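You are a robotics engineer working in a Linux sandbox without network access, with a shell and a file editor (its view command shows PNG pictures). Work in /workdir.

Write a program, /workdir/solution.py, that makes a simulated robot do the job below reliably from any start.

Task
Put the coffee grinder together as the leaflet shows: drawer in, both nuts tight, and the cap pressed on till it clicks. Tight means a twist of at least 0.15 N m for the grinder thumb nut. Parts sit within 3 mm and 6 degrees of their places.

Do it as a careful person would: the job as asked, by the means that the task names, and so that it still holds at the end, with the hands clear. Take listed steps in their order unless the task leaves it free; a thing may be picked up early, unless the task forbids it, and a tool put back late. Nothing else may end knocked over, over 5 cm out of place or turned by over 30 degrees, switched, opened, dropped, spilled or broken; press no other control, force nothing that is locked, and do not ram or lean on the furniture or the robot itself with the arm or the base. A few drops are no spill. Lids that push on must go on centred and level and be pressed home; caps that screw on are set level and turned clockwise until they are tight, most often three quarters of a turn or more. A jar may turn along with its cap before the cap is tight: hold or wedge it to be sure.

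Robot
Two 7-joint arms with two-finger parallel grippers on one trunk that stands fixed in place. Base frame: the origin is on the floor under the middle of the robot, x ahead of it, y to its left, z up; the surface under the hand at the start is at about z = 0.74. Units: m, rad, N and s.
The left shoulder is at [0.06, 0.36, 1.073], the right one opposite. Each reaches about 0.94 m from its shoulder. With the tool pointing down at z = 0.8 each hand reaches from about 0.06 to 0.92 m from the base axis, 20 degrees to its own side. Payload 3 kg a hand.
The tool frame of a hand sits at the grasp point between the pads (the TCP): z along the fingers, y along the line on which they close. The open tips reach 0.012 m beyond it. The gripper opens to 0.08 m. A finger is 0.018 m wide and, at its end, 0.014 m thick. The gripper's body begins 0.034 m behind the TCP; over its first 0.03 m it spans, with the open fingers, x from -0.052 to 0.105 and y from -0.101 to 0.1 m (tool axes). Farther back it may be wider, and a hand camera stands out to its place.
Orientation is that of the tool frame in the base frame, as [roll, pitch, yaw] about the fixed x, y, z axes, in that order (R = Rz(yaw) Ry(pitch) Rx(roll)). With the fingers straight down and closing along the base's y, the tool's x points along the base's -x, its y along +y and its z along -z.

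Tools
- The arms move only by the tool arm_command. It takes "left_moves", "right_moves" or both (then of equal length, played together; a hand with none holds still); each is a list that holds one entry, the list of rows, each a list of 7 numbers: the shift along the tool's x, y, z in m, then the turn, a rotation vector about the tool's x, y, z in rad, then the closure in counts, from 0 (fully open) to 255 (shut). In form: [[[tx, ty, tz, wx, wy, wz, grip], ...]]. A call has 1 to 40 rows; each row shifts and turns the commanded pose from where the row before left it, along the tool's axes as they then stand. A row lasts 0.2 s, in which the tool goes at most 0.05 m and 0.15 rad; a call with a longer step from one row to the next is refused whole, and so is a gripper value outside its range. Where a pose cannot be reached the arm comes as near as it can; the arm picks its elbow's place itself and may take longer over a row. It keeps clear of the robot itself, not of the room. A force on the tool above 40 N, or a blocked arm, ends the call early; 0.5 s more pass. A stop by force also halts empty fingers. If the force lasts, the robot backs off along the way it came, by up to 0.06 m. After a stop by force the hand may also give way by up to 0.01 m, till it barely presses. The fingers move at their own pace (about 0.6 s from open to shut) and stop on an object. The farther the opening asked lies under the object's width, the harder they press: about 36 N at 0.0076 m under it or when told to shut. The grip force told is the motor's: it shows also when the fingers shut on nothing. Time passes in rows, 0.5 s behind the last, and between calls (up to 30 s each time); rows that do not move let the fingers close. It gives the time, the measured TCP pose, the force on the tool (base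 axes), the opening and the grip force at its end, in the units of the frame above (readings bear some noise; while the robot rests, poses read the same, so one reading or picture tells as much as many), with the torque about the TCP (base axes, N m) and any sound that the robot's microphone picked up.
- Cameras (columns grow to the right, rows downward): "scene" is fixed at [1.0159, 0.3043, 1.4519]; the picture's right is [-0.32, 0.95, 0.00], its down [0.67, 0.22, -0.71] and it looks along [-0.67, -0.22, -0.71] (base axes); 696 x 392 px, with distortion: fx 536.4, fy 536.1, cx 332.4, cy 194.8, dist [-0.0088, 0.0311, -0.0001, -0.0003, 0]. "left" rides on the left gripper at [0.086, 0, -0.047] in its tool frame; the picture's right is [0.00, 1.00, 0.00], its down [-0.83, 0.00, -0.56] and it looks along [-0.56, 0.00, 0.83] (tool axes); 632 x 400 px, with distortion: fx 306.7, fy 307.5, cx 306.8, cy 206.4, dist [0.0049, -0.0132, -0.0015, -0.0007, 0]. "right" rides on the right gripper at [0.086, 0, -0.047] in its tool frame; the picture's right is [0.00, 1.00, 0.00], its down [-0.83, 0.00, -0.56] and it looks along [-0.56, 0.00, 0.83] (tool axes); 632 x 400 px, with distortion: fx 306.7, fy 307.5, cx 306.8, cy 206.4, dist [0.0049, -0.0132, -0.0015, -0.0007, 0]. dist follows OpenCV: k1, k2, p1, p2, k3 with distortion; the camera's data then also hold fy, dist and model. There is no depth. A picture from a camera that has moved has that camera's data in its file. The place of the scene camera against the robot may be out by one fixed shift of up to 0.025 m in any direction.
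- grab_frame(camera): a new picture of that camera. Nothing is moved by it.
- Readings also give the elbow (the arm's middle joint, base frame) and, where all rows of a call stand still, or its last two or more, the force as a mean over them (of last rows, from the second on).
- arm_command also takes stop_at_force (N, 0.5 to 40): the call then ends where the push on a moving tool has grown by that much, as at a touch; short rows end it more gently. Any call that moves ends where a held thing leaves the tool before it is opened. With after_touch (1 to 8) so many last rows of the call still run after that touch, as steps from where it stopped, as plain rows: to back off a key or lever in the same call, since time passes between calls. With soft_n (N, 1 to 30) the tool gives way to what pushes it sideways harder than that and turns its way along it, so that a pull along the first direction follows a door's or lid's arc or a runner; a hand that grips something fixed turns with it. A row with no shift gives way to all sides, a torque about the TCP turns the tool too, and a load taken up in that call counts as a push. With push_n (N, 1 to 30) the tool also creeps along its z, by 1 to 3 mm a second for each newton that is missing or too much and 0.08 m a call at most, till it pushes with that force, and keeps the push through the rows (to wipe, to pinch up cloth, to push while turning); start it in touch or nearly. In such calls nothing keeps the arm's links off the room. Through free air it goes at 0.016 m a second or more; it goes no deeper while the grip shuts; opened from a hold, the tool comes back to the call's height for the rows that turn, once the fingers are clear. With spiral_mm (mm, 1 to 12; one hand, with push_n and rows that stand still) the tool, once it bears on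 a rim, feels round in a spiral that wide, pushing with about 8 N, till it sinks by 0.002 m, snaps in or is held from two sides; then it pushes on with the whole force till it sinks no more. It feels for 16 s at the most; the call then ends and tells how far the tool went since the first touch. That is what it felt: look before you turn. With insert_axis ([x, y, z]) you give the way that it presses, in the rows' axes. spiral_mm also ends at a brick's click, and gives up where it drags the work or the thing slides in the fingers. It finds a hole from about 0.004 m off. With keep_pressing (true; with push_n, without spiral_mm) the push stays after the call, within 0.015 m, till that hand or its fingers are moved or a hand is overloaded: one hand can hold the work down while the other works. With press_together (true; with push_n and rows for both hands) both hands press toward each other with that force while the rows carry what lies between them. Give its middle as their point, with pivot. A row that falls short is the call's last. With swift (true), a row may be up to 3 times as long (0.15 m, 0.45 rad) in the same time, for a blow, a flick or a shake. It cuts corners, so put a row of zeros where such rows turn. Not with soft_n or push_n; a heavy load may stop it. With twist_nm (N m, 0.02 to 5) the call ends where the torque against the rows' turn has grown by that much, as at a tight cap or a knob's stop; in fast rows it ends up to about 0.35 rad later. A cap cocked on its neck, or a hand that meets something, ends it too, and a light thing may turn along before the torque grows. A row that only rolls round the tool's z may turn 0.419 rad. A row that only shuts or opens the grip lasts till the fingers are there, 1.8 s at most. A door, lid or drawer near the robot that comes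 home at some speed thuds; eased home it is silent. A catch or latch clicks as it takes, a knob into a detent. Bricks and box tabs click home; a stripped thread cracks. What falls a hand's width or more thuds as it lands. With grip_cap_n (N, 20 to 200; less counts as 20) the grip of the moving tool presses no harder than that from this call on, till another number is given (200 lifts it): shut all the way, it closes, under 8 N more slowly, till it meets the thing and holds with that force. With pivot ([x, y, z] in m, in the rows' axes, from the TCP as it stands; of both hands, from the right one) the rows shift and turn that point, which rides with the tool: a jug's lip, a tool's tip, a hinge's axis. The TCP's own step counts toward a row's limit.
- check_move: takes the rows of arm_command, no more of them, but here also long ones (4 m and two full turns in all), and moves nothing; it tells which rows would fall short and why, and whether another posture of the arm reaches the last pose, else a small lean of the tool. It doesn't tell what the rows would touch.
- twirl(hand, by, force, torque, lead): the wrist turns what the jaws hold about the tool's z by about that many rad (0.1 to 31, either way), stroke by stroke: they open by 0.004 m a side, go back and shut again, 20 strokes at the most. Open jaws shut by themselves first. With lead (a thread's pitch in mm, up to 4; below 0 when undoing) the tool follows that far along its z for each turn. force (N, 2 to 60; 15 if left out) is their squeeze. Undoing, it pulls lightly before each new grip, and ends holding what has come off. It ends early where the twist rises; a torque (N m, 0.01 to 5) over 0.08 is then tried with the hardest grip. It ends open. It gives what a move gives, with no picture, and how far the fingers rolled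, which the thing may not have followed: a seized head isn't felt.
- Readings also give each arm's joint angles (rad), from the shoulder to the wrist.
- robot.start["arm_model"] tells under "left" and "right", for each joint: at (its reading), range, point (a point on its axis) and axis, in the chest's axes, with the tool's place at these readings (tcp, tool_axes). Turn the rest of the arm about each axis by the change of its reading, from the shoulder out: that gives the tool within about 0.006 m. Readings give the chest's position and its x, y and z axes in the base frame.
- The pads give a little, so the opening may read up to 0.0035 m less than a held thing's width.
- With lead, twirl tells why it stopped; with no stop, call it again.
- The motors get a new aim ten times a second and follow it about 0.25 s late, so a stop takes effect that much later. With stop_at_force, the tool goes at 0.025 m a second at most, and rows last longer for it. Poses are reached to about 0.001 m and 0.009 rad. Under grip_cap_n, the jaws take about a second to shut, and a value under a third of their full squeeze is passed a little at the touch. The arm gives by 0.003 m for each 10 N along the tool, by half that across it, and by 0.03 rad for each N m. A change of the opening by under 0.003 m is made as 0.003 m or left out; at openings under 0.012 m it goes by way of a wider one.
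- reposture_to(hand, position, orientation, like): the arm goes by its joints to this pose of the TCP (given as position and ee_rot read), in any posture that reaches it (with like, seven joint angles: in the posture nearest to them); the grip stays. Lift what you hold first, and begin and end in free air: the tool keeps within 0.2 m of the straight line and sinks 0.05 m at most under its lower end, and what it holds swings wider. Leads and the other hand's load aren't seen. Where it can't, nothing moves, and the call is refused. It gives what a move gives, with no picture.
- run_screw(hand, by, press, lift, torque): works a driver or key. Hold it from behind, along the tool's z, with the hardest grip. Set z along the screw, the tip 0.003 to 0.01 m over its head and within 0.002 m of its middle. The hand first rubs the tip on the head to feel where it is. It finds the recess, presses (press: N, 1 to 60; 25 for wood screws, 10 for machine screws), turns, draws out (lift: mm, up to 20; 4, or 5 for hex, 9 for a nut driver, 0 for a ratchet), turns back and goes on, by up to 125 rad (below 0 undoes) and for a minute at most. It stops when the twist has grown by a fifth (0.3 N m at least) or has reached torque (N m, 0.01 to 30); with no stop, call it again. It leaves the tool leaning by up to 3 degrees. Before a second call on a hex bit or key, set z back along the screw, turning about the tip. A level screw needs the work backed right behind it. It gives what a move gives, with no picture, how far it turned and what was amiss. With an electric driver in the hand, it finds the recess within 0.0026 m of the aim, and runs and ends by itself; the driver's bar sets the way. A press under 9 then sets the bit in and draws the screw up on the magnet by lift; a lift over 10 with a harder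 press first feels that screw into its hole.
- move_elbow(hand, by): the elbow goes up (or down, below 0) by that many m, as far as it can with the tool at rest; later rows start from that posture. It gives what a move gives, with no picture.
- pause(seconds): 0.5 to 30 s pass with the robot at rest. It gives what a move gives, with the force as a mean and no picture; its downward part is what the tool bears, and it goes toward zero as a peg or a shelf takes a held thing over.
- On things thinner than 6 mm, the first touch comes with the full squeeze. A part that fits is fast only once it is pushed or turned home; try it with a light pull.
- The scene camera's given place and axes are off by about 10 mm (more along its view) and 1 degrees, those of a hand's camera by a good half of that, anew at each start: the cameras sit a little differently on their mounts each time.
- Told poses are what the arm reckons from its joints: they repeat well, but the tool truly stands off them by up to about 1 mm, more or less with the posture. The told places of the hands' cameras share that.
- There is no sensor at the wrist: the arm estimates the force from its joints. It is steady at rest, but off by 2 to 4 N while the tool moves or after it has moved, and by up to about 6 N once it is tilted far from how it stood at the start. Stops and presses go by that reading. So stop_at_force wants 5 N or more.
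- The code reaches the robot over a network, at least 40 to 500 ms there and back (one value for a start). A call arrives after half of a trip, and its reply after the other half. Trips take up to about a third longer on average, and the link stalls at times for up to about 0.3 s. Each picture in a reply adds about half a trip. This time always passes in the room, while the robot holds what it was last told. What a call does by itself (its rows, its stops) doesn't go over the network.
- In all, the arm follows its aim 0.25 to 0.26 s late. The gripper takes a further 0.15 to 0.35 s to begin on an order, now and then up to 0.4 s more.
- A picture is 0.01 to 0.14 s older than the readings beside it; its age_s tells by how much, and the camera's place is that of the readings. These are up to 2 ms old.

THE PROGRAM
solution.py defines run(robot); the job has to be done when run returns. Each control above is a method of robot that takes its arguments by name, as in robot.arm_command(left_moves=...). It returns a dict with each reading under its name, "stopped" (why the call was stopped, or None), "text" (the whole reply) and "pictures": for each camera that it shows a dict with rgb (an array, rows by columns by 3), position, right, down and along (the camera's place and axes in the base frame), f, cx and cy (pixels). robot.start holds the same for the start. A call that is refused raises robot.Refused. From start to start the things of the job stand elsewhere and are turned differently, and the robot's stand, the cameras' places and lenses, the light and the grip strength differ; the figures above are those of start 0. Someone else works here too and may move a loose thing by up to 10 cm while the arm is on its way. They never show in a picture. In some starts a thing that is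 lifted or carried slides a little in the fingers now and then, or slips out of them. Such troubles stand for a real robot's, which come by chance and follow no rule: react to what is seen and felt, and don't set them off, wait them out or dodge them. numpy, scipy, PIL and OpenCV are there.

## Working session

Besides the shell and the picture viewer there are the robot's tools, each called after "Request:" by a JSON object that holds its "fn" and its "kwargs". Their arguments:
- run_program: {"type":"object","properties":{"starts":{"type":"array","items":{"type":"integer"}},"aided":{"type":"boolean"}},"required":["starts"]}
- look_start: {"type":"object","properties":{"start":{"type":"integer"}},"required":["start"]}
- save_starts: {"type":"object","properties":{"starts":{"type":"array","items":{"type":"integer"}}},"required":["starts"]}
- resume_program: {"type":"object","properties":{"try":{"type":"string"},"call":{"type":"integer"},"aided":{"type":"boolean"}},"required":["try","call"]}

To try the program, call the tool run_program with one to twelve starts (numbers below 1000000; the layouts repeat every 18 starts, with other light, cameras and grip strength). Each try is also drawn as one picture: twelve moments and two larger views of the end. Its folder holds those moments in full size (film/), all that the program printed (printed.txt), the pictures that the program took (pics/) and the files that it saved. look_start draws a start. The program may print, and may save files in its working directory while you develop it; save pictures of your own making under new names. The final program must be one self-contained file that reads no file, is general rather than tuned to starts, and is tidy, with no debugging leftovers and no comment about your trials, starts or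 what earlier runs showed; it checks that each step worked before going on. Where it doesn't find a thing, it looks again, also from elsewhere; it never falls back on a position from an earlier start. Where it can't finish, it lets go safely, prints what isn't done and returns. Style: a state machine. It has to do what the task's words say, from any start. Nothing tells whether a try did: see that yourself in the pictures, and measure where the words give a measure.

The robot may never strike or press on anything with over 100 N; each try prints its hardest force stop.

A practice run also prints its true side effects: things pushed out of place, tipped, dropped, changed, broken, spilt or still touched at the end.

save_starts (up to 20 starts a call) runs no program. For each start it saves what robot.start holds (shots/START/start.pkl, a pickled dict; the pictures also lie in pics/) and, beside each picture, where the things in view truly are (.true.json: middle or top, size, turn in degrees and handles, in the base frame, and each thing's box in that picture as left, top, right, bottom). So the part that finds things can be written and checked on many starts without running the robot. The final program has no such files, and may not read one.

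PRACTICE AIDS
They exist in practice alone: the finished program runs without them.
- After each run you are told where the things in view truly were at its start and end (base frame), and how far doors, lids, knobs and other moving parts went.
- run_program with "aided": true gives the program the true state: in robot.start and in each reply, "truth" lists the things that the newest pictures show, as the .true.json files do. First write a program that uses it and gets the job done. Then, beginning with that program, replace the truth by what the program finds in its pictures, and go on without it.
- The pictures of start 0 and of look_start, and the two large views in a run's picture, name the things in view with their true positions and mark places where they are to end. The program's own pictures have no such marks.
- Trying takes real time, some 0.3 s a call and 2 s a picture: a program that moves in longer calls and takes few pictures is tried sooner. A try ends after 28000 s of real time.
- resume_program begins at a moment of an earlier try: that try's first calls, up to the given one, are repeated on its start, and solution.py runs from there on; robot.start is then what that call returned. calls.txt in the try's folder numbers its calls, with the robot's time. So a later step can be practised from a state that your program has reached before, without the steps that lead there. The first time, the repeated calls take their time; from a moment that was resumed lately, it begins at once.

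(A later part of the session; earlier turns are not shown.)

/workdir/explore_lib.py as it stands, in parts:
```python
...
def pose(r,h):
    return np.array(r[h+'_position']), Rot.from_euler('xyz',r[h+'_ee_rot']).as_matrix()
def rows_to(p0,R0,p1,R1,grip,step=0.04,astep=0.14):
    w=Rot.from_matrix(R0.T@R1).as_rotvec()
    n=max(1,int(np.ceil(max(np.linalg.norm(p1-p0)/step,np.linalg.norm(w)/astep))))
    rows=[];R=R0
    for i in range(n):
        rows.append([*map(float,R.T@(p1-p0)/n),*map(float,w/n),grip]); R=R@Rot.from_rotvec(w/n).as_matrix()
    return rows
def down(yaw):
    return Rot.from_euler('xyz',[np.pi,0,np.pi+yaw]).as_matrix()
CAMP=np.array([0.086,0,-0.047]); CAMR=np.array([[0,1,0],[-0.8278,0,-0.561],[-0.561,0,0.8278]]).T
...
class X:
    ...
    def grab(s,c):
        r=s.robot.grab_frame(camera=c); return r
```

Request:
{"fn": "run_program", "kwargs": {"starts": [0], "aided": true}}

```text
start 0: the program ran to its end; ended at 56 s after 46 calls; force stops 0; side effects: none; picture: runs/007_start0/film.png
truly, at the start (base frame, m): grinder case middle [0.513, -0.052, 0.805], turned -90.0 degrees; grounds drawer middle [0.476, 0.104, 0.758], turned -127.0 degrees; grinding ring middle [0.33, -0.009, 0.752], turned -113.0 degrees; grinder spindle middle [0.632, -0.095, 0.798], turned 180.0 degrees; brass hopper middle [0.654, 0.035, 0.758], turned -9.0 degrees; green bridge middle [0.32, -0.092, 0.756], turned -161.0 degrees; black spacer middle [0.4, 0.01, 0.75], turned 27.0 degrees; grinder crank middle [0.643, 0.161, 0.759], turned 29.0 degrees; grinder thumb nut middle [0.439, 0.199, 0.747], turned 69.0 degrees; grinder thumb nut middle [0.38, 0.111, 0.747], turned -43.0 degrees; red dome cap middle [0.349, 0.049, 0.748], turned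 176.0 degrees; grinder leaflet middle [0.533, -0.242, 0.873], turned -179.0 degrees; box leaflet middle [0.58, -0.456, 0.873], turned 0.0 degrees; spindle block middle [0.632, -0.095, 0.75], turned 180.0 degrees; bridge rest middle [0.32, -0.092, 0.746], turned -161.0 degrees; enamel clock face middle [0.845, -0.275, 0.754], turned 180.0 degrees
truly, at the end (base frame, m): grinder case middle [0.513, -0.046, 0.805], turned 180.0 degrees; grounds drawer middle [0.476, 0.104, 0.758], turned -127.0 degrees; grinding ring middle [0.33, -0.009, 0.752], turned -113.0 degrees; grinder spindle middle [0.632, -0.095, 0.798], turned 180.0 degrees; brass hopper middle [0.654, 0.035, 0.758], turned -9.0 degrees; green bridge middle [0.32, -0.092, 0.756], turned -161.0 degrees; black spacer middle [0.4, 0.01, 0.75], turned 27.0 degrees; grinder crank middle [0.643, 0.161, 0.759], turned 29.0 degrees; grinder thumb nut middle [0.439, 0.199, 0.747], turned 69.0 degrees; grinder thumb nut middle [0.38, 0.111, 0.747], turned -43.0 degrees; red dome cap middle [0.349, 0.049, 0.748], turned 176.0 degrees; spindle block middle [0.632, -0.095, 0.75], turned 180.0 degrees; grinder leaflet middle [0.533, -0.242, 0.873], turned -179.0 degrees; bridge rest middle [0.32, -0.092, 0.746], turned -161.0 degrees; centre cap middle [0.82, -0.075, 0.748], turned 180.0 degrees; clock thumb nut middle [0.88, -0.075, 0.747], turned 180.0 degrees
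position: [-0.0, -0.0, 1.0728]
chest axes: [[1.0, 0.0, 0.0], [0.0, 1.0, 0.0], [0.0, 0.0, 1.0]]
go left [ 0.4719 -0.0513  0.844 ] err [ 0.0003  0.0001 -0.0004] [0.005 0.008 0.   ] None [] t 44.7 F [-1.8, 1.7, -10.0] q [0.379, 0.487, 0.401, 2.086, -0.312, 0.635, -0.576] 4.8
t: 46.4
left_position: [0.4723, -0.0517, 0.844]
left_ee_rot: [-3.134, -0.005, 1.571]
left_wrist_force: [-0.5, 1.4, -8.7]
left_mean force: [-0.46, 1.39, -8.69]
left_moment: [-0.12, 0.29, 0.08]
left_finger_gap: 0.0394
left_grip_force: 36.3
left_joint angles: [0.38, 0.487, 0.401, 2.084, -0.312, 0.635, -0.576]
left_elbow: [0.248, 0.2498, 1.317]
right_position: [0.4002, -0.4995, 1.2007]
right_ee_rot: [3.141, 0.0, -3.142]
right_wrist_force: [-1.2, 0.5, 0.1]
right_mean force: [-1.22, 0.43, 0.08]
right_moment: [-0.14, 0.02, -0.21]
right_finger_gap: 0.08
right_grip_force: 0.1
right_joint angles: [-0.065, -0.628, -0.243, 2.314, -0.143, 1.443, -0.244]
right_elbow: [-0.0621, -0.3721, 1.376]
chest position: [0.0001, -0.0, 1.0728]
chest axes: [[1.0, 0.0, -0.0002], [0.0, 1.0, 0.0], [0.0002, 0.0, 1.0]]
go left [ 0.5114 -0.0018  0.844 ] err [-0.0002  0.0001  0.0008] [-0.004 -0.005  0.009] None [] t 50.2 F [-2.2, 2.0, -9.6] q [0.007, 0.552, 0.667, 2.094, -0.552, 0.665, -2.087] 9.5
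go left [ 0.5114 -0.0018  0.812 ] err [ 0.0006 -0.0002  0.0017] [-0.002  0.    -0.007] None [] t 52.3 F [-3.0, 4.0, -3.6] q [0.044, 0.621, 0.618, 2.073, -0.606, 0.628, -2.07] 8.0
t: 52.3
left_position: [0.512, -0.002, 0.8137]
left_ee_rot: [3.14, 0.0, -0.007]
left_wrist_force: [-3.0, 4.0, -3.6]
left_moment: [-0.05, -0.38, 0.06]
left_finger_gap: 0.0394
left_grip_force: 36.2
left_joint angles: [0.044, 0.621, 0.618, 2.073, -0.606, 0.628, -2.07]
left_elbow: [0.296, 0.3019, 1.2911]
right_position: [0.4001, -0.4994, 1.2007]
right_ee_rot: [3.141, 0.0, -3.142]
right_wrist_force: [-1.2, 0.5, 1.0]
right_moment: [-0.08, 0.09, -0.05]
right_finger_gap: 0.08
right_grip_force: 0.1
right_joint angles: [-0.065, -0.628, -0.243, 2.314, -0.143, 1.443, -0.244]
right_elbow: [-0.0621, -0.3721, 1.376]
left joints allow a turn about the tool's z of: [1.745, -5.236]
chest position: [-0.0, -0.0, 1.0728]
chest axes: [[1.0, 0.0, 0.0], [0.0, 1.0, 0.0], [0.0, 0.0, 1.0]]
[0. 0. 0. 0. 0. 0.] 1 {} -> [ 0.1  0.3 -0.5] [-2.  2.  0.] [-1.3, 2.1, 0.7] [-0.04, -0.12, -0.01] 0.0563 0.0 None 54.3
go left [ 0.5114 -0.0018  0.94  ] err [ 0.     -0.     -0.0018] [0.006 0.    0.001] None [] t 55.8 F [-1.1, 1.2, -1.8] q [-0.106, 0.37, 0.813, 2.082, -0.367, 0.836, -2.213] 2.9
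```

```bash
cd /workdir; grep -v -E '^(right|chest|left_(joint|elbow))' $(ls -d runs/*|tail -1)/printed.txt | cut -c1-230
```

```text
go right [ 0.4 -0.5  1.2] err [0.0007 0.     0.0004] [ 0.004 -0.002 -0.001] None [] t 2.4 F [0.1, 1.7, -1.5] q [-0.065, -0.628, -0.246, 2.314, -0.141, 1.442, -0.246] 5.0
go left [ 0.51 -0.05  0.93] err [-0.0003  0.0003 -0.0007] [ 0.003 -0.001  0.   ] None [] t 5.1 F [-0.6, 2.5, -1.3] q [0.405, 0.372, 0.353, 1.981, -0.175, 0.819, -0.145] 5.5
[0. 0. 0. 0. 0. 0.] 1 {} -> [-0.14 -0.33 -0.1 ] [ 2. -2. -1.] [0.1, 2.2, -2.1] [-0.17, -0.11, 0.1] 0.08 0.1 None 6.0
[0. 0. 0. 0. 0. 0.] 3 {} -> [ 0.   0.  -0.1] [0. 0. 0.] [0.1, 2.2, -2.1] [-0.16, -0.11, 0.1] 0.08 0.0 None 7.4
[0.3 0.  0.  0.  0.  0. ] 1 {} -> [0. 0. 0.] [0. 0. 0.] [0.1, 2.2, -2.2] [-0.17, -0.11, 0.1] 0.08 0.1 None 8.3
[0.3 0.  0.  0.  0.  0. ] 1 {} -> [0.92 0.24 0.2 ] [0. 0. 0.] [0.5, 2.2, -1.4] [-0.17, 0.03, 0.1] 0.08 0.1 None 9.2
[0.3 0.  0.  0.  0.  0. ] 1 {} -> [ 0.05 -0.08  0.1 ] [0. 0. 0.] [0.5, 2.2, -1.4] [-0.18, 0.03, 0.1] 0.08 0.1 None 10.1
[0.3 0.  0.  0.  0.  0. ] 1 {} -> [0. 0. 0.] [0. 0. 0.] [0.6, 2.2, -1.4] [-0.18, 0.03, 0.1] 0.08 0.0 None 11.0
[0.3 0.  0.  0.  0.  0. ] 1 {} -> [0. 0. 0.] [0. 0. 0.] [0.6, 2.2, -1.5] [-0.18, 0.03, 0.1] 0.08 0.0 None 11.9
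[-0.3  0.   0.   0.   0.   0. ] 1 {} -> [0. 0. 0.] [0. 0. 0.] [0.5, 2.2, -1.4] [-0.18, 0.02, 0.1] 0.08 0.1 None 12.8
[-0.3  0.   0.   0.   0.   0. ] 1 {} -> [0. 0. 0.] [0. 0. 0.] [0.5, 2.2, -1.4] [-0.19, 0.02, 0.1] 0.08 0.0 None 13.7
[-0.3  0.   0.   0.   0.   0. ] 1 {} -> [0. 0. 0.] [0. 0. 0.] [0.5, 2.2, -1.4] [-0.19, 0.02, 0.1] 0.08 0.0 None 14.6
[-0.3  0.   0.   0.   0.   0. ] 1 {} -> [0. 0. 0.] [0. 0. 0.] [0.6, 2.2, -1.4] [-0.19, 0.03, 0.1] 0.08 0.1 None 15.5
[-0.3  0.   0.   0.   0.   0. ] 1 {} -> [-0.91  0.13 -0.1 ] [0. 0. 0.] [0.3, 2.4, -1.2] [-0.22, 0.03, 0.05] 0.08 0.1 None 16.4
[0. 1. 0. 0. 0. 0.] 1 {} -> [-0.07  0.67  0.  ] [0. 0. 0.] [-0.1, 1.9, -0.9] [-0.16, 0.01, 0.03] 0.08 0.1 None 17.3
[0. 1. 0. 0. 0. 0.] 1 {} -> [ 0.63  1.24 -0.1 ] [0. 0. 0.] [-0.3, 1.3, -0.4] [-0.1, 0.01, -0.01] 0.08 0.0 None 18.4
[0. 1. 0. 0. 0. 0.] 1 {} -> [-0.21  1.06  0.1 ] [0. 0. 0.] [-0.9, 1.9, -1.2] [-0.15, -0.02, -0.01] 0.08 0.0 None 19.3
[0. 0. 0. 4. 0. 0.] 1 {} -> [ 0.   0.  -0.1] [0. 0. 0.] [-0.9, 1.9, -1.2] [-0.14, -0.01, -0.02] 0.08 0.1 None 20.2
[0. 0. 0. 4. 0. 0.] 1 {} -> [0.11 0.19 0.2 ] [ 9.2  2.  -0. ] [-0.8, 1.9, -0.6] [-0.23, 0.03, 0.03] 0.08 0.0 None 21.1
[0. 0. 0. 4. 0. 0.] 1 {} -> [-0.17 -0.11 -0.2 ] [0. 0. 0.] [-0.8, 1.9, -0.6] [-0.25, 0.04, 0.04] 0.08 0.1 None 22.0
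[0. 0. 0. 0. 0. 4.] 1 {} -> [0. 0. 0.] [-0.  -0.9  8. ] [-0.8, 2.7, -1.4] [-0.32, 0.0, -0.01] 0.08 0.1 None 22.9
[0. 0. 0. 0. 0. 4.] 1 {} -> [0. 0. 0.] [0. 0. 0.] [-0.8, 2.7, -1.4] [-0.33, 0.01, -0.02] 0.08 0.0 None 23.8
[0. 0. 0. 0. 0. 4.] 1 {} -> [0. 0. 0.] [0. 0. 0.] [-0.7, 2.7, -1.4] [-0.32, 0.01, -0.01] 0.08 0.1 None 24.7
[ 0.  0. 10.  0.  0.  0.] 1 {} -> [ 0.15 -0.17  9.9 ] [-0.  -0.9  9. ] [-1.1, 2.2, 0.0] [-0.23, -0.09, -0.03] 0.08 0.0 None 25.7
[ 0.  0. 10.  0.  0.  0.] 5 {} -> [-0.16  0.34 10.3 ] [0. 0. 0.] [-1.4, 2.7, -0.8] [-0.36, 0.0, 0.04] 0.08 0.1 None 27.4
[ 0.  0. 10.  0.  0.  0.] 5 {'stop_at_force': 6} -> [ 0.04 -0.36 10.  ] [0. 0. 0.] [-1.1, 3.3, -1.8] [-0.34, 0.01, -0.05] 0.08 0.1 None 29.1
[  0.   0. -30.   0.   0.   0.] 1 {} -> [  0.15   0.07 -30.1 ] [ 1. -0. -2.] [0.3, 2.3, -2.6] [-0.31, 0.15, -0.01] 0.08 0.0 None 30.0
[ 0.  0. 30.  0.  0.  0.] 3 {'stop_at_force': 6} -> [-0.44 -0.34 30.  ] [-1.  0.  2.] [0.8, 3.1, -0.8] [-0.24, 0.16, 0.07] 0.08 0.0 None 31.9
[  0.   0. -30.   0.   0.   0.] 1 {} -> [  0.47   0.51 -29.61] [ 1. -0. -1.] [0.0, 3.1, -1.6] [-0.14, -0.04, 0.02] 0.08 0.1 None 32.8
dict_keys(['stopped', 'text', 't', 'left_position', 'left_ee_rot', 'left_wrist_force', 'left_moment', 'left_finger_gap', 'left_grip_force', 'left_joint angles', 'left_elbow', 'right_position', 'right_ee_rot', 'right_wrist_force', 
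go left [ 0.4719 -0.0513  0.89  ] err [ 0.     -0.0007  0.001 ] [ 0.     0.004 -0.002] None [] t 34.3 F [-0.8, 2.7, -2.9] q [0.349, 0.389, 0.443, 2.093, -0.25, 0.712, -0.62] 3.6
go left [ 0.4719 -0.0513  0.89  ] err [-0.0005  0.0006 -0.0004] [ 0.004 -0.004  0.   ] None [] t 35.3 F [-0.8, 3.0, -1.2] q [0.353, 0.389, 0.438, 2.098, -0.258, 0.707, -0.609] 1.5
go left [ 0.4719 -0.0513  0.814 ] err [ 0.0001 -0.0008  0.0002] [-0.009  0.002  0.001] None [] t 39.3 F [-1.8, 4.0, -1.1] q [0.401, 0.55, 0.372, 2.082, -0.349, 0.564, -0.55] 7.4
[0. 0. 0. 0. 0. 0.] 1 {} -> [ 0.2 -0.4  0.2] [-2.2  2.   1. ] [-2.8, 5.7, 0.9] [-0.44, 0.51, -0.22] 0.0394 36.9 None 41.1
t: 42.8
left_position: [0.4715, -0.052, 0.8139]
left_ee_rot: [3.14, 0.007, 1.571]
left_wrist_force: [-1.8, 4.4, -0.8]
left_mean force: [-2.39, 4.82, 0.02]
left_moment: [-0.18, -0.33, 0.28]
left_finger_gap: 0.0394
left_grip_force: 36.2
go left [ 0.4719 -0.0513  0.844 ] err [ 0.0003  0.0001 -0.0004] [0.005 0.008 0.   ] None [] t 44.7 F [-1.8, 1.7, -10.0] q [0.379, 0.487, 0.401, 2.086, -0.312, 0.635, -0.576] 4.8
t: 46.4
left_position: [0.4723, -0.0517, 0.844]
left_ee_rot: [-3.134, -0.005, 1.571]
left_wrist_force: [-0.5, 1.4, -8.7]
left_mean force: [-0.46, 1.39, -8.69]
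left_moment: [-0.12, 0.29, 0.08]
left_finger_gap: 0.0394
left_grip_force: 36.3
go left [ 0.5114 -0.0018  0.844 ] err [-0.0002  0.0001  0.0008] [-0.004 -0.005  0.009] None [] t 50.2 F [-2.2, 2.0, -9.6] q [0.007, 0.552, 0.667, 2.094, -0.552, 0.665, -2.087] 9.5
go left [ 0.5114 -0.0018  0.812 ] err [ 0.0006 -0.0002  0.0017] [-0.002  0.    -0.007] None [] t 52.3 F [-3.0, 4.0, -3.6] q [0.044, 0.621, 0.618, 2.073, -0.606, 0.628, -2.07] 8.0
t: 52.3
left_position: [0.512, -0.002, 0.8137]
left_ee_rot: [3.14, 0.0, -0.007]
left_wrist_force: [-3.0, 4.0, -3.6]
left_moment: [-0.05, -0.38, 0.06]
left_finger_gap: 0.0394
left_grip_force: 36.2
left joints allow a turn about the tool's z of: [1.745, -5.236]
[0. 0. 0. 0. 0. 0.] 1 {} -> [ 0.1  0.3 -0.5] [-2.  2.  0.] [-1.3, 2.1, 0.7] [-0.04, -0.12, -0.01] 0.0563 0.0 None 54.3
go left [ 0.5114 -0.0018  0.94  ] err [ 0.     -0.     -0.0018] [0.006 0.    0.001] None [] t 55.8 F [-1.1, 1.2, -1.8] q [-0.106, 0.37, 0.813, 2.082, -0.367, 0.836, -2.213] 2.9
```

```bash
cd /workdir; cat explore_lib.py > solution.py; cat >> solution.py <<'E'
def run(robot):
    x=X(robot); log=[]
    def go2(goals):
        rs={h:rows_to(*pose(x.r,h),np.array(g[0],float),g[1],0,0.05,0.149) for h,g in goals.items()}; n=max(map(len,rs.values()))
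        x.r=robot.arm_command(**{h+'_moves':[r+[[0]*7]*(n-len(r))] for h,r in rs.items()})
    def view(cx,cy,yaw,tilt):
        R=down(np.radians(yaw))@Rot.from_rotvec([0,np.radians(tilt),0]).as_matrix(); o=R@CAMP
        return np.array([cx-o[0],cy-o[1],1.05]),R
    def snap(h):
        r=x.grab(h); log.append(dict(hand=h,pic=r['pictures'][h],r={k:v for k,v in x.r.items() if k not in('pictures','truth')},truth=r.get('truth'))); print(h,x.r[h+'_joint angles'],x.r['stopped'])
    p,R=pose(x.r,'right'); go2({'right':([p[0],p[1],1.12],R)})
    go2({'right':([0.35,-0.62,1.2],down(-0.6)),'left':view(0.33,0.08,0,20)}); snap('left')
    for v in [(0.36,-0.15,10,15),(0.60,0.0,0,10),(0.70,0.0,-150,10),(0.66,0.14,-90,15),(0.42,-0.12,-90,20),(0.42,0.2,-90,15)]:
        go2({'left':view(*v)}); snap('left')
    pickle.dump(log,open('log.pkl','wb'))
E
```

```text
(no output)
```

Request:
{"fn": "run_program", "kwargs": {"starts": [36,37,38,39,40,41,42,43,44,45,46,47]}}

```text
start 36: the program ran to its end; ended at 20 s after 15 calls; force stops 0; side effects: none; picture: runs/008_start36/film.png
truly, at the start (base frame, m): grinder case middle [0.513, -0.052, 0.805], turned -90.0 degrees; grounds drawer middle [0.476, 0.104, 0.758], turned -127.0 degrees; grinding ring middle [0.33, -0.009, 0.752], turned -113.0 degrees; grinder spindle middle [0.632, -0.095, 0.798], turned 180.0 degrees; brass hopper middle [0.654, 0.035, 0.758], turned -9.0 degrees; green bridge middle [0.32, -0.092, 0.756], turned -161.0 degrees; black spacer middle [0.4, 0.01, 0.75], turned 27.0 degrees; grinder crank middle [0.643, 0.161, 0.759], turned 29.0 degrees; grinder thumb nut middle [0.439, 0.199, 0.747], turned 69.0 degrees; red dome cap middle [0.349, 0.049, 0.748], turned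 176.0 degrees; grinder leaflet middle [0.533, -0.242, 0.873], turned -179.0 degrees; spindle block middle [0.632, -0.095, 0.75], turned 180.0 degrees; bridge rest middle [0.32, -0.092, 0.746], turned -161.0 degrees; box leaflet middle [0.58, -0.456, 0.873], turned 0.0 degrees
truly, at the end (base frame, m): grinder case middle [0.513, -0.052, 0.805], turned -90.0 degrees; grounds drawer middle [0.476, 0.104, 0.758], turned -127.0 degrees; grinding ring middle [0.33, -0.009, 0.752], turned -113.0 degrees; grinder spindle middle [0.632, -0.095, 0.798], turned 180.0 degrees; brass hopper middle [0.654, 0.035, 0.758], turned -9.0 degrees; green bridge middle [0.32, -0.092, 0.756], turned -161.0 degrees; black spacer middle [0.4, 0.01, 0.75], turned 27.0 degrees; grinder crank middle [0.643, 0.161, 0.759], turned 29.0 degrees; grinder thumb nut middle [0.439, 0.199, 0.747], turned 69.0 degrees; grinder thumb nut middle [0.38, 0.111, 0.747], turned -43.0 degrees; red dome cap middle [0.349, 0.049, 0.748], turned 176.0 degrees; bridge rest middle [0.32, -0.092, 0.746], turned -161.0 degrees; spindle block middle [0.632, -0.095, 0.75], turned 180.0 degrees; grinder leaflet middle [0.533, -0.242, 0.873], turned -179.0 degrees
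left [0.333, -0.147, 0.271, 2.251, 0.241, 1.335, 0.501] None
left [0.522, 0.339, 0.396, 1.686, 0.101, 1.272, 1.045] None
left [0.349, 0.705, 0.251, 1.082, -0.066, 1.522, 0.565] None
left [0.173, 0.511, 0.595, 1.517, -0.485, 1.164, -1.738] None
left [0.213, 0.496, 0.386, 1.449, -0.401, 1.393, -0.894] None
left [0.693, 0.618, 0.504, 1.271, -0.422, 1.655, -0.365] None
left [0.232, -0.269, 0.4, 2.386, -0.115, 1.154, -0.909] None

start 37: the program ran to its end; ended at 24 s after 15 calls; force stops 0; side effects: none; picture: runs/008_start37/film.png
truly, at the start (base frame, m): grinder case middle [0.559, -0.068, 0.805], turned 178.0 degrees; grounds drawer middle [0.677, 0.148, 0.758], turned 20.0 degrees; grinding ring middle [0.332, 0.097, 0.752], turned 66.0 degrees; grinder spindle middle [0.678, -0.098, 0.798], turned 174.0 degrees; brass hopper middle [0.703, 0.01, 0.758], turned 125.0 degrees; green bridge middle [0.405, -0.097, 0.756], turned 164.0 degrees; black spacer middle [0.349, -0.034, 0.75], turned -101.0 degrees; grinder crank middle [0.478, 0.086, 0.759], turned -2.0 degrees; grinder thumb nut middle [0.59, 0.086, 0.747], turned 25.0 degrees; red dome cap middle [0.448, 0.016, 0.748], turned -6.0 degrees; grinder leaflet middle [0.56, -0.244, 0.873], turned 180.0 degrees; spindle block middle [0.678, -0.098, 0.75], turned 174.0 degrees; box leaflet middle [0.63, -0.456, 0.873], turned 0.0 degrees; enamel clock face middle [0.895, -0.275, 0.754], turned 180.0 degrees; bridge rest middle [0.405, -0.097, 0.746], turned 164.0 degrees; dial rest middle [0.895, -0.275, 0.746], turned 180.0 degrees
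truly, at the end (base frame, m): grinder case middle [0.559, -0.068, 0.805], turned 178.0 degrees; grounds drawer middle [0.677, 0.148, 0.758], turned 20.0 degrees; grinding ring middle [0.332, 0.097, 0.752], turned 66.0 degrees; grinder spindle middle [0.678, -0.098, 0.798], turned 174.0 degrees; brass hopper middle [0.703, 0.01, 0.758], turned 125.0 degrees; green bridge middle [0.405, -0.097, 0.756], turned 164.0 degrees; black spacer middle [0.349, -0.034, 0.75], turned -101.0 degrees; grinder crank middle [0.478, 0.086, 0.759], turned -2.0 degrees; grinder thumb nut middle [0.41, 0.133, 0.747], turned -128.0 degrees; grinder thumb nut middle [0.59, 0.086, 0.747], turned 25.0 degrees; red dome cap middle [0.448, 0.016, 0.748], turned -6.0 degrees; bridge rest middle [0.405, -0.097, 0.746], turned 164.0 degrees
left [0.326, -0.15, 0.276, 2.257, 0.243, 1.33, 0.499] None
left [0.515, 0.332, 0.403, 1.696, 0.103, 1.264, 1.047] None
left [0.354, 0.723, 0.257, 1.056, -0.08, 1.534, 0.567] None
left [0.171, 0.52, 0.599, 1.504, -0.483, 1.18, -1.733] None
left [0.206, 0.492, 0.393, 1.459, -0.403, 1.381, -0.895] None
left [0.67, 0.63, 0.545, 1.264, -0.447, 1.667, -0.361] None
left [0.236, -0.271, 0.394, 2.386, -0.117, 1.159, -0.908] None

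start 38: the program ran to its end; ended at 23 s after 15 calls; force stops 0; side effects: none; picture: runs/008_start38/film.png
truly, at the start (base frame, m): grinder case middle [0.515, -0.011, 0.805], turned 176.0 degrees; grounds drawer middle [0.551, 0.136, 0.758], turned 44.0 degrees; grinding ring middle [0.291, 0.16, 0.752], turned 0.0 degrees; grinder spindle middle [0.636, -0.048, 0.798], turned -167.0 degrees; brass hopper middle [0.742, 0.073, 0.758], turned -145.0 degrees; green bridge middle [0.369, -0.05, 0.756], turned 171.0 degrees; black spacer middle [0.35, 0.22, 0.75], turned 33.0 degrees; grinder crank middle [0.39, 0.104, 0.759], turned 12.0 degrees; grinder thumb nut middle [0.435, 0.229, 0.747], turned 161.0 degrees; grinder thumb nut middle [0.376, 0.02, 0.747], turned 154.0 degrees; red dome cap middle [0.411, 0.166, 0.748], turned 105.0 degrees; grinder leaflet middle [0.51, -0.194, 0.873], turned 180.0 degrees; bridge rest middle [0.369, -0.05, 0.746], turned 171.0 degrees; spindle block middle [0.636, -0.048, 0.75], turned -167.0 degrees
truly, at the end (base frame, m): grinder case middle [0.515, -0.011, 0.805], turned 176.0 degrees; grounds drawer middle [0.551, 0.136, 0.758], turned 44.0 degrees; grinding ring middle [0.291, 0.16, 0.752], turned 0.0 degrees; grinder spindle middle [0.636, -0.048, 0.798], turned -167.0 degrees; brass hopper middle [0.742, 0.073, 0.758], turned -145.0 degrees; green bridge middle [0.369, -0.05, 0.756], turned 171.0 degrees; black spacer middle [0.35, 0.22, 0.75], turned 33.0 degrees; grinder crank middle [0.39, 0.104, 0.759], turned 12.0 degrees; grinder thumb nut middle [0.435, 0.229, 0.747], turned 161.0 degrees; grinder thumb nut middle [0.376, 0.02, 0.747], turned 154.0 degrees; red dome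 cap middle [0.411, 0.166, 0.748], turned 105.0 degrees; bridge rest middle [0.369, -0.05, 0.746], turned 171.0 degrees; grinder leaflet middle [0.51, -0.194, 0.873], turned 180.0 degrees; spindle block middle [0.636, -0.048, 0.75], turned -167.0 degrees
left [0.171, -0.157, 0.428, 2.251, 0.26, 1.337, 0.485] None
left [0.398, 0.36, 0.543, 1.688, 0.051, 1.269, 1.08] None
left [0.271, 0.723, 0.377, 1.079, -0.14, 1.522, 0.592] None
left [0.065, 0.567, 0.752, 1.501, -0.59, 1.211, -1.681] None
left [0.08, 0.531, 0.569, 1.443, -0.496, 1.421, -0.838] None
left [0.59, 0.637, 0.654, 1.292, -0.494, 1.663, -0.332] None
left [0.075, -0.288, 0.548, 2.375, -0.075, 1.166, -0.946] None

start 39: the program ran to its end; ended at 23 s after 15 calls; force stops 0; side effects: none; picture: runs/008_start39/film.png
truly, at the start (base frame, m): grinder case middle [0.599, -0.109, 0.805], turned -7.0 degrees; grounds drawer middle [0.596, 0.029, 0.758], turned -77.0 degrees; grinder spindle middle [0.768, -0.168, 0.798], turned 179.0 degrees; brass hopper middle [0.782, 0.027, 0.758], turned -172.0 degrees; green bridge middle [0.414, -0.195, 0.756], turned -164.0 degrees; black spacer middle [0.382, -0.056, 0.75], turned 174.0 degrees; grinder crank middle [0.448, -0.094, 0.759], turned 80.0 degrees; grinder thumb nut middle [0.605, -0.212, 0.747], turned -13.0 degrees; grinder thumb nut middle [0.415, 0.016, 0.747], turned -87.0 degrees; red dome cap middle [0.698, -0.03, 0.748], turned -159.0 degrees; grinder leaflet middle [0.61, -0.344, 0.873], turned 180.0 degrees; bridge rest middle [0.414, -0.195, 0.746], turned -164.0 degrees; spindle block middle [0.768, -0.168, 0.75], turned 179.0 degrees; box leaflet middle [0.68, -0.556, 0.873], turned 0.0 degrees
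truly, at the end (base frame, m): grinder case middle [0.599, -0.109, 0.805], turned -7.0 degrees; grounds drawer middle [0.596, 0.029, 0.758], turned -77.0 degrees; grinding ring middle [0.428, 0.095, 0.752], turned -79.0 degrees; grinder spindle middle [0.768, -0.168, 0.798], turned 179.0 degrees; brass hopper middle [0.782, 0.027, 0.758], turned -172.0 degrees; green bridge middle [0.414, -0.195, 0.756], turned -164.0 degrees; black spacer middle [0.382, -0.056, 0.75], turned 174.0 degrees; grinder crank middle [0.448, -0.094, 0.759], turned 80.0 degrees; grinder thumb nut middle [0.605, -0.212, 0.747], turned -13.0 degrees; grinder thumb nut middle [0.415, 0.016, 0.747], turned -87.0 degrees; red dome cap middle [0.698, -0.03, 0.748], turned -159.0 degrees; bridge rest middle [0.414, -0.195, 0.746], turned -164.0 degrees
left [0.422, -0.145, 0.185, 2.253, 0.229, 1.328, 0.518] None
left [0.592, 0.328, 0.314, 1.686, 0.134, 1.276, 1.021] None
left [0.391, 0.693, 0.18, 1.093, -0.023, 1.513, 0.543] None
left [0.225, 0.497, 0.527, 1.515, -0.445, 1.161, -1.759] None
left [0.264, 0.487, 0.321, 1.452, -0.375, 1.382, -0.899] None
left [0.716, 0.588, 0.461, 1.302, -0.393, 1.632, -0.386] None
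left [0.332, -0.25, 0.307, 2.367, -0.147, 1.178, -0.883] None

start 40: the program ran to its end; ended at 22 s after 15 calls; force stops 0; side effects: none; picture: runs/008_start40/film.png
truly, at the start (base frame, m): grinder case middle [0.614, -0.002, 0.805], turned 178.0 degrees; grounds drawer middle [0.583, 0.205, 0.758], turned -108.0 degrees; grinding ring middle [0.474, 0.137, 0.752], turned 3.0 degrees; grinder spindle middle [0.727, -0.002, 0.798], turned -178.0 degrees; brass hopper middle [0.748, 0.153, 0.758], turned 50.0 degrees; green bridge middle [0.464, -0.043, 0.756], turned 163.0 degrees; black spacer middle [0.361, 0.157, 0.75], turned -111.0 degrees; grinder crank middle [0.429, 0.047, 0.759], turned 46.0 degrees; grinder thumb nut middle [0.742, 0.063, 0.747], turned -10.0 degrees; grinder thumb nut middle [0.565, 0.121, 0.747], turned 170.0 degrees; red dome cap middle [0.418, 0.178, 0.748], turned 153.0 degrees; grinder leaflet middle [0.594, -0.19, 0.873], turned 180.0 degrees; bridge rest middle [0.464, -0.043, 0.746], turned 163.0 degrees; spindle block middle [0.727, -0.002, 0.75], turned -178.0 degrees
truly, at the end (base frame, m): grinder case middle [0.614, -0.002, 0.805], turned 178.0 degrees; grounds drawer middle [0.583, 0.205, 0.758], turned -108.0 degrees; grinding ring middle [0.474, 0.137, 0.752], turned 3.0 degrees; grinder spindle middle [0.727, -0.002, 0.798], turned -178.0 degrees; brass hopper middle [0.748, 0.153, 0.758], turned 50.0 degrees; green bridge middle [0.464, -0.043, 0.756], turned 163.0 degrees; black spacer middle [0.361, 0.157, 0.75], turned -111.0 degrees; grinder crank middle [0.429, 0.047, 0.759], turned 46.0 degrees; grinder thumb nut middle [0.742, 0.063, 0.747], turned -10.0 degrees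; grinder thumb nut middle [0.565, 0.121, 0.747], turned 170.0 degrees; red dome cap middle [0.418, 0.178, 0.748], turned 153.0 degrees; bridge rest middle [0.464, -0.043, 0.746], turned 163.0 degrees; grinder leaflet middle [0.594, -0.19, 0.873], turned 180.0 degrees; spindle block middle [0.727, -0.002, 0.75], turned -178.0 degrees
left [0.309, -0.15, 0.293, 2.253, 0.241, 1.332, 0.499] None
left [0.503, 0.346, 0.419, 1.681, 0.098, 1.274, 1.052] None
left [0.339, 0.707, 0.271, 1.082, -0.077, 1.518, 0.569] None
left [0.157, 0.515, 0.611, 1.52, -0.496, 1.164, -1.731] None
left [0.202, 0.501, 0.403, 1.442, -0.408, 1.4, -0.89] None
left [0.661, 0.625, 0.552, 1.274, -0.443, 1.662, -0.356] None
left [0.229, -0.269, 0.4, 2.381, -0.122, 1.157, -0.909] None

start 41: the program ran to its end; ended at 24 s after 15 calls; force stops 0; side effects: none; picture: runs/008_start41/film.png
truly, at the start (base frame, m): grinder case middle [0.506, -0.089, 0.805], turned 177.0 degrees; grounds drawer middle [0.599, 0.101, 0.758], turned -126.0 degrees; grinding ring middle [0.347, 0.094, 0.752], turned 163.0 degrees; grinder spindle middle [0.636, -0.107, 0.798], turned 176.0 degrees; brass hopper middle [0.751, -0.036, 0.758], turned 10.0 degrees; green bridge middle [0.345, -0.135, 0.756], turned 180.0 degrees; black spacer middle [0.36, -0.044, 0.75], turned -95.0 degrees; grinder crank middle [0.294, -0.051, 0.759], turned -49.0 degrees; grinder thumb nut middle [0.26, 0.126, 0.747], turned 143.0 degrees; grinder thumb nut middle [0.405, 0.003, 0.747], turned -166.0 degrees; red dome cap middle [0.502, 0.087, 0.748], turned 19.0 degrees; grinder leaflet middle [0.51, -0.293, 0.873], turned -179.0 degrees; spindle block middle [0.636, -0.107, 0.75], turned 176.0 degrees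; box leaflet middle [0.58, -0.506, 0.873], turned 0.0 degrees; enamel clock face middle [0.845, -0.325, 0.754], turned 180.0 degrees; dial rest middle [0.845, -0.325, 0.746], turned 180.0 degrees
truly, at the end (base frame, m): grinder case middle [0.506, -0.089, 0.805], turned 177.0 degrees; grounds drawer middle [0.599, 0.101, 0.758], turned -126.0 degrees; grinding ring middle [0.347, 0.094, 0.752], turned 163.0 degrees; grinder spindle middle [0.636, -0.107, 0.798], turned 176.0 degrees; brass hopper middle [0.751, -0.036, 0.758], turned 10.0 degrees; green bridge middle [0.345, -0.135, 0.756], turned 180.0 degrees; black spacer middle [0.36, -0.044, 0.75], turned -95.0 degrees; grinder crank middle [0.294, -0.051, 0.759], turned -49.0 degrees; grinder thumb nut middle [0.26, 0.126, 0.747], turned 143.0 degrees; grinder thumb nut middle [0.405, 0.003, 0.747], turned -166.0 degrees; red dome cap middle [0.502, 0.087, 0.748], turned 19.0 degrees; bridge rest middle [0.345, -0.135, 0.746], turned 180.0 degrees; spindle block middle [0.636, -0.107, 0.75], turned 176.0 degrees
left [0.367, -0.145, 0.237, 2.251, 0.234, 1.33, 0.508] None
left [0.548, 0.333, 0.365, 1.688, 0.117, 1.272, 1.033] None
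left [0.365, 0.696, 0.225, 1.087, -0.051, 1.513, 0.553] None
left [0.194, 0.51, 0.567, 1.513, -0.471, 1.166, -1.744] None
left [0.236, 0.496, 0.36, 1.443, -0.393, 1.4, -0.895] None
left [0.698, 0.6, 0.489, 1.293, -0.412, 1.634, -0.374] None
left [0.3, -0.265, 0.333, 2.382, -0.134, 1.164, -0.892] None

start 42: the program ran to its end; ended at 20 s after 15 calls; force stops 0; side effects: none; picture: runs/008_start42/film.png
truly, at the start (base frame, m): grinder case middle [0.361, -0.126, 0.805], turned -98.0 degrees; grounds drawer middle [0.659, -0.035, 0.758], turned 23.0 degrees; grinding ring middle [0.382, -0.006, 0.752], turned 93.0 degrees; grinder spindle middle [0.599, -0.201, 0.798], turned -154.0 degrees; brass hopper middle [0.753, -0.226, 0.758], turned -103.0 degrees; green bridge middle [0.376, -0.24, 0.756], turned -170.0 degrees; black spacer middle [0.533, -0.063, 0.75], turned -164.0 degrees; grinder crank middle [0.521, -0.011, 0.759], turned -1.0 degrees; grinder thumb nut middle [0.516, 0.032, 0.747], turned -96.0 degrees; grinder thumb nut middle [0.255, -0.336, 0.747], turned 10.0 degrees; red dome cap middle [0.574, -0.058, 0.748], turned -96.0 degrees; grinder leaflet middle [0.51, -0.394, 0.873], turned 180.0 degrees; spindle block middle [0.599, -0.201, 0.75], turned -154.0 degrees; box leaflet middle [0.58, -0.606, 0.873], turned 0.0 degrees; centre cap middle [0.82, -0.225, 0.748], turned 180.0 degrees; enamel clock face middle [0.845, -0.425, 0.754], turned 180.0 degrees
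truly, at the end (base frame, m): grinder case middle [0.361, -0.126, 0.805], turned -98.0 degrees; grounds drawer middle [0.659, -0.035, 0.758], turned 23.0 degrees; grinding ring middle [0.382, -0.006, 0.752], turned 93.0 degrees; grinder spindle middle [0.599, -0.201, 0.798], turned -154.0 degrees; brass hopper middle [0.753, -0.226, 0.758], turned -103.0 degrees; green bridge middle [0.376, -0.24, 0.756], turned -170.0 degrees; black spacer middle [0.533, -0.063, 0.75], turned -164.0 degrees; grinder crank middle [0.521, -0.011, 0.759], turned -1.0 degrees; grinder thumb nut middle [0.516, 0.032, 0.747], turned -96.0 degrees; grinder thumb nut middle [0.255, -0.336, 0.747], turned 10.0 degrees; red dome cap middle [0.574, -0.058, 0.748], turned -96.0 degrees; box leaflet middle [0.58, -0.606, 0.873], turned 0.0 degrees
left [0.449, -0.145, 0.157, 2.253, 0.229, 1.33, 0.513] None
left [0.614, 0.328, 0.291, 1.686, 0.138, 1.276, 1.018] None
left [0.4, 0.691, 0.162, 1.094, -0.005, 1.508, 0.531] None
left [0.248, 0.501, 0.504, 1.506, -0.443, 1.168, -1.752] None
left [0.276, 0.482, 0.305, 1.456, -0.367, 1.381, -0.908] None
left [0.728, 0.595, 0.445, 1.286, -0.384, 1.637, -0.391] None
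left [0.347, -0.264, 0.29, 2.386, -0.15, 1.159, -0.88] None

start 43: the program ran to its end; ended at 22 s after 15 calls; force stops 0; side effects: none; picture: runs/008_start43/film.png
truly, at the start (base frame, m): grinder case middle [0.515, -0.103, 0.805], turned -7.0 degrees; grounds drawer middle [0.554, 0.115, 0.758], turned -12.0 degrees; grinding ring middle [0.36, 0.109, 0.752], turned -123.0 degrees; grinder spindle middle [0.643, -0.136, 0.798], turned -174.0 degrees; brass hopper middle [0.665, -0.008, 0.758], turned 107.0 degrees; green bridge middle [0.334, -0.12, 0.756], turned -180.0 degrees; black spacer middle [0.266, 0.018, 0.75], turned 72.0 degrees; grinder crank middle [0.683, 0.094, 0.759], turned -40.0 degrees; grinder thumb nut middle [0.526, 0.014, 0.747], turned -33.0 degrees; grinder thumb nut middle [0.372, -0.037, 0.747], turned -65.0 degrees; red dome cap middle [0.352, 0.031, 0.748], turned -95.0 degrees; grinder leaflet middle [0.513, -0.29, 0.873], turned 179.0 degrees; spindle block middle [0.643, -0.136, 0.75], turned -174.0 degrees; box leaflet middle [0.58, -0.506, 0.873], turned 0.0 degrees
truly, at the end (base frame, m): grinder case middle [0.515, -0.103, 0.805], turned -7.0 degrees; grounds drawer middle [0.554, 0.115, 0.758], turned -12.0 degrees; grinding ring middle [0.36, 0.109, 0.752], turned -123.0 degrees; brass hopper middle [0.665, -0.008, 0.758], turned 107.0 degrees; green bridge middle [0.334, -0.12, 0.756], turned -180.0 degrees; black spacer middle [0.266, 0.018, 0.75], turned 72.0 degrees; grinder crank middle [0.683, 0.094, 0.759], turned -40.0 degrees; grinder thumb nut middle [0.526, 0.014, 0.747], turned -33.0 degrees; grinder thumb nut middle [0.372, -0.037, 0.747], turned -65.0 degrees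; red dome cap middle [0.352, 0.031, 0.748], turned -95.0 degrees; bridge rest middle [0.334, -0.12, 0.746], turned -180.0 degrees
left [0.347, -0.147, 0.257, 2.251, 0.236, 1.333, 0.508] None
left [0.531, 0.332, 0.384, 1.691, 0.115, 1.269, 1.03] None
left [0.354, 0.702, 0.239, 1.087, -0.059, 1.517, 0.559] None
left [0.188, 0.513, 0.579, 1.51, -0.483, 1.173, -1.731] None
left [0.222, 0.49, 0.375, 1.456, -0.396, 1.384, -0.892] None
left [0.7, 0.614, 0.497, 1.267, -0.417, 1.656, -0.37] None
left [0.283, -0.26, 0.347, 2.381, -0.131, 1.161, -0.904] None

start 44: the program ran to its end; ended at 19 s after 15 calls; force stops 0; side effects: none; picture: runs/008_start44/film.png
truly, at the start (base frame, m): grinder case middle [0.5, 0.017, 0.805], turned -173.0 degrees; grounds drawer middle [0.367, 0.209, 0.758], turned -101.0 degrees; grinder spindle middle [0.657, -0.018, 0.798], turned 177.0 degrees; brass hopper middle [0.718, 0.085, 0.758], turned -120.0 degrees; green bridge middle [0.347, -0.055, 0.756], turned -176.0 degrees; black spacer middle [0.402, 0.058, 0.75], turned -178.0 degrees; grinder crank middle [0.317, 0.11, 0.759], turned -34.0 degrees; grinder thumb nut middle [0.355, 0.036, 0.747], turned 4.0 degrees; grinder thumb nut middle [0.636, 0.108, 0.747], turned -113.0 degrees; red dome cap middle [0.511, 0.15, 0.748], turned 132.0 degrees; grinder leaflet middle [0.517, -0.193, 0.873], turned -179.0 degrees; box leaflet middle [0.58, -0.406, 0.873], turned 0.0 degrees; spindle block middle [0.657, -0.018, 0.75], turned 177.0 degrees; bridge rest middle [0.347, -0.055, 0.746], turned -176.0 degrees
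truly, at the end (base frame, m): grinder case middle [0.5, 0.017, 0.805], turned -173.0 degrees; grounds drawer middle [0.367, 0.209, 0.758], turned -101.0 degrees; grinding ring middle [0.256, 0.237, 0.752], turned 58.0 degrees; grinder spindle middle [0.657, -0.018, 0.798], turned 177.0 degrees; brass hopper middle [0.718, 0.085, 0.758], turned -120.0 degrees; green bridge middle [0.347, -0.055, 0.756], turned -176.0 degrees; black spacer middle [0.402, 0.058, 0.75], turned -178.0 degrees; grinder crank middle [0.317, 0.11, 0.759], turned -34.0 degrees; grinder thumb nut middle [0.355, 0.036, 0.747], turned 4.0 degrees; grinder thumb nut middle [0.636, 0.108, 0.747], turned -113.0 degrees; red dome cap middle [0.511, 0.15, 0.748], turned 132.0 degrees; bridge rest middle [0.347, -0.055, 0.746], turned -176.0 degrees; grinder leaflet middle [0.517, -0.193, 0.873], turned -179.0 degrees; spindle block middle [0.657, -0.018, 0.75], turned 177.0 degrees
left [0.223, -0.154, 0.377, 2.253, 0.25, 1.333, 0.49] None
left [0.435, 0.354, 0.496, 1.684, 0.077, 1.272, 1.065] None
left [0.298, 0.712, 0.335, 1.084, -0.122, 1.518, 0.588] None
left [0.089, 0.553, 0.717, 1.504, -0.565, 1.201, -1.698] None
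left [0.126, 0.517, 0.504, 1.445, -0.454, 1.408, -0.86] None
left [0.604, 0.639, 0.635, 1.286, -0.492, 1.663, -0.332] None
left [0.134, -0.283, 0.49, 2.381, -0.087, 1.162, -0.934] None

start 45: the program ran to its end; ended at 20 s after 15 calls; force stops 0; side effects: none; picture: runs/008_start45/film.png
truly, at the start (base frame, m): grinder case middle [0.613, 0.029, 0.805], turned -94.0 degrees; grounds drawer middle [0.488, 0.102, 0.758], turned -179.0 degrees; grinding ring middle [0.338, 0.073, 0.752], turned 54.0 degrees; grinder spindle middle [0.729, -0.097, 0.798], turned -171.0 degrees; brass hopper middle [0.862, 0.026, 0.758], turned 37.0 degrees; green bridge middle [0.492, -0.094, 0.756], turned 173.0 degrees; black spacer middle [0.549, 0.182, 0.75], turned 2.0 degrees; grinder crank middle [0.748, 0.056, 0.759], turned 42.0 degrees; grinder thumb nut middle [0.477, -0.034, 0.747], turned 66.0 degrees; grinder thumb nut middle [0.776, -0.022, 0.747], turned 98.0 degrees; red dome cap middle [0.706, 0.125, 0.748], turned -135.0 degrees; grinder leaflet middle [0.61, -0.244, 0.873], turned 180.0 degrees; bridge rest middle [0.492, -0.094, 0.746], turned 173.0 degrees; spindle block middle [0.729, -0.097, 0.75], turned -171.0 degrees; box leaflet middle [0.68, -0.456, 0.873], turned 0.0 degrees
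truly, at the end (base frame, m): grinder case middle [0.613, 0.029, 0.805], turned -94.0 degrees; grounds drawer middle [0.488, 0.102, 0.758], turned -179.0 degrees; grinding ring middle [0.338, 0.073, 0.752], turned 54.0 degrees; grinder spindle middle [0.729, -0.097, 0.798], turned -171.0 degrees; brass hopper middle [0.862, 0.026, 0.758], turned 37.0 degrees; green bridge middle [0.492, -0.094, 0.756], turned 173.0 degrees; black spacer middle [0.549, 0.182, 0.75], turned 2.0 degrees; grinder crank middle [0.748, 0.056, 0.759], turned 42.0 degrees; grinder thumb nut middle [0.477, -0.034, 0.747], turned 66.0 degrees; grinder thumb nut middle [0.776, -0.022, 0.747], turned 98.0 degrees; red dome cap middle [0.706, 0.125, 0.748], turned -135.0 degrees; bridge rest middle [0.492, -0.094, 0.746], turned 173.0 degrees
left [0.258, -0.154, 0.342, 2.255, 0.251, 1.332, 0.492] None
left [0.463, 0.347, 0.464, 1.686, 0.086, 1.274, 1.058] None
left [0.318, 0.712, 0.307, 1.075, -0.108, 1.524, 0.581] None
left [0.108, 0.546, 0.688, 1.501, -0.543, 1.196, -1.7] None
left [0.15, 0.515, 0.475, 1.443, -0.452, 1.407, -0.871] None
left [0.644, 0.625, 0.578, 1.281, -0.464, 1.658, -0.349] None
left [0.154, -0.281, 0.473, 2.391, -0.089, 1.15, -0.932] None

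start 46: the program ran to its end; ended at 25 s after 15 calls; force stops 0; side effects: none; picture: runs/008_start46/film.png
truly, at the start (base frame, m): grinder case middle [0.765, -0.032, 0.805], turned 108.0 degrees; grounds drawer middle [0.477, -0.047, 0.758], turned -65.0 degrees; grinding ring middle [0.558, -0.199, 0.752], turned 111.0 degrees; grinder spindle middle [0.647, -0.211, 0.798], turned -151.0 degrees; brass hopper middle [0.789, -0.19, 0.758], turned 161.0 degrees; green bridge middle [0.387, -0.232, 0.756], turned -164.0 degrees; black spacer middle [0.626, -0.103, 0.75], turned 128.0 degrees; grinder crank middle [0.345, 0.021, 0.759], turned 155.0 degrees; grinder thumb nut middle [0.643, -0.029, 0.747], turned 153.0 degrees; grinder thumb nut middle [0.556, -0.134, 0.747], turned 130.0 degrees; red dome cap middle [0.407, -0.169, 0.748], turned -71.0 degrees; grinder leaflet middle [0.56, -0.394, 0.873], turned 180.0 degrees; spindle block middle [0.647, -0.211, 0.75], turned -151.0 degrees; bridge rest middle [0.387, -0.232, 0.746], turned -164.0 degrees; box leaflet middle [0.63, -0.606, 0.873], turned 0.0 degrees
truly, at the end (base frame, m): grinder case middle [0.765, -0.032, 0.805], turned 108.0 degrees; grounds drawer middle [0.477, -0.047, 0.758], turned -65.0 degrees; grinding ring middle [0.558, -0.199, 0.752], turned 111.0 degrees; grinder spindle middle [0.647, -0.211, 0.798], turned -151.0 degrees; brass hopper middle [0.789, -0.19, 0.758], turned 161.0 degrees; green bridge middle [0.387, -0.232, 0.756], turned -164.0 degrees; black spacer middle [0.626, -0.103, 0.75], turned 128.0 degrees; grinder crank middle [0.345, 0.021, 0.759], turned 155.0 degrees; grinder thumb nut middle [0.643, -0.029, 0.747], turned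 153.0 degrees; grinder thumb nut middle [0.556, -0.134, 0.747], turned 130.0 degrees; red dome cap middle [0.407, -0.169, 0.748], turned -71.0 degrees
left [0.504, -0.143, 0.106, 2.255, 0.216, 1.323, 0.525] None
left [0.658, 0.323, 0.239, 1.688, 0.161, 1.278, 1.009] None
left [0.433, 0.698, 0.115, 1.075, 0.017, 1.522, 0.524] None
left [0.271, 0.487, 0.466, 1.517, -0.41, 1.148, -1.777] None
left [0.311, 0.48, 0.264, 1.454, -0.354, 1.379, -0.915] None
left [0.754, 0.586, 0.41, 1.292, -0.372, 1.628, -0.393] None
left [0.38, -0.253, 0.258, 2.379, -0.159, 1.171, -0.878] None

start 47: the program ran to its end; ended at 18 s after 15 calls; force stops 0; side effects: none; picture: runs/008_start47/film.png
truly, at the start (base frame, m): grinder case middle [0.552, -0.024, 0.805], turned 100.0 degrees; grounds drawer middle [0.755, 0.091, 0.758], turned 179.0 degrees; grinding ring middle [0.559, 0.155, 0.752], turned -66.0 degrees; grinder spindle middle [0.727, -0.045, 0.798], turned 152.0 degrees; brass hopper middle [0.855, 0.065, 0.758], turned 122.0 degrees; green bridge middle [0.394, -0.084, 0.756], turned 168.0 degrees; black spacer middle [0.399, 0.01, 0.75], turned -145.0 degrees; grinder thumb nut middle [0.474, 0.168, 0.747], turned 80.0 degrees; grinder thumb nut middle [0.644, 0.134, 0.747], turned 37.0 degrees; red dome cap middle [0.298, -0.186, 0.748], turned 173.0 degrees; grinder leaflet middle [0.597, -0.239, 0.873], turned 179.0 degrees; bridge rest middle [0.394, -0.084, 0.746], turned 168.0 degrees; spindle block middle [0.727, -0.045, 0.75], turned 152.0 degrees; box leaflet middle [0.63, -0.456, 0.873], turned 0.0 degrees
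truly, at the end (base frame, m): grinder case middle [0.552, -0.024, 0.805], turned 100.0 degrees; grounds drawer middle [0.755, 0.091, 0.758], turned 179.0 degrees; grinding ring middle [0.559, 0.155, 0.752], turned -66.0 degrees; grinder spindle middle [0.727, -0.045, 0.798], turned 152.0 degrees; brass hopper middle [0.855, 0.065, 0.758], turned 122.0 degrees; green bridge middle [0.394, -0.084, 0.756], turned 168.0 degrees; black spacer middle [0.399, 0.01, 0.75], turned -145.0 degrees; grinder crank middle [0.33, 0.107, 0.759], turned 97.0 degrees; grinder thumb nut middle [0.474, 0.168, 0.747], turned 80.0 degrees; grinder thumb nut middle [0.644, 0.134, 0.747], turned 37.0 degrees; red dome cap middle [0.298, -0.186, 0.748], turned 173.0 degrees; bridge rest middle [0.394, -0.084, 0.746], turned 168.0 degrees
left [0.33, -0.15, 0.274, 2.255, 0.241, 1.33, 0.506] None
left [0.52, 0.339, 0.4, 1.689, 0.106, 1.272, 1.044] None
left [0.349, 0.705, 0.253, 1.079, -0.07, 1.52, 0.565] None
left [0.173, 0.513, 0.597, 1.517, -0.485, 1.168, -1.733] None
left [0.213, 0.494, 0.387, 1.452, -0.405, 1.388, -0.887] None
left [0.686, 0.609, 0.51, 1.281, -0.421, 1.656, -0.377] None
left [0.229, -0.271, 0.401, 2.386, -0.115, 1.154, -0.908] None
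```

```bash
cd /workdir; ls runs
```

```text
002_start1
003_start0
004_start0
006_start0
007_start0
008_start36
008_start37
008_start38
008_start39
008_start40
008_start41
008_start42
008_start43
008_start44
008_start45
008_start46
008_start47
```

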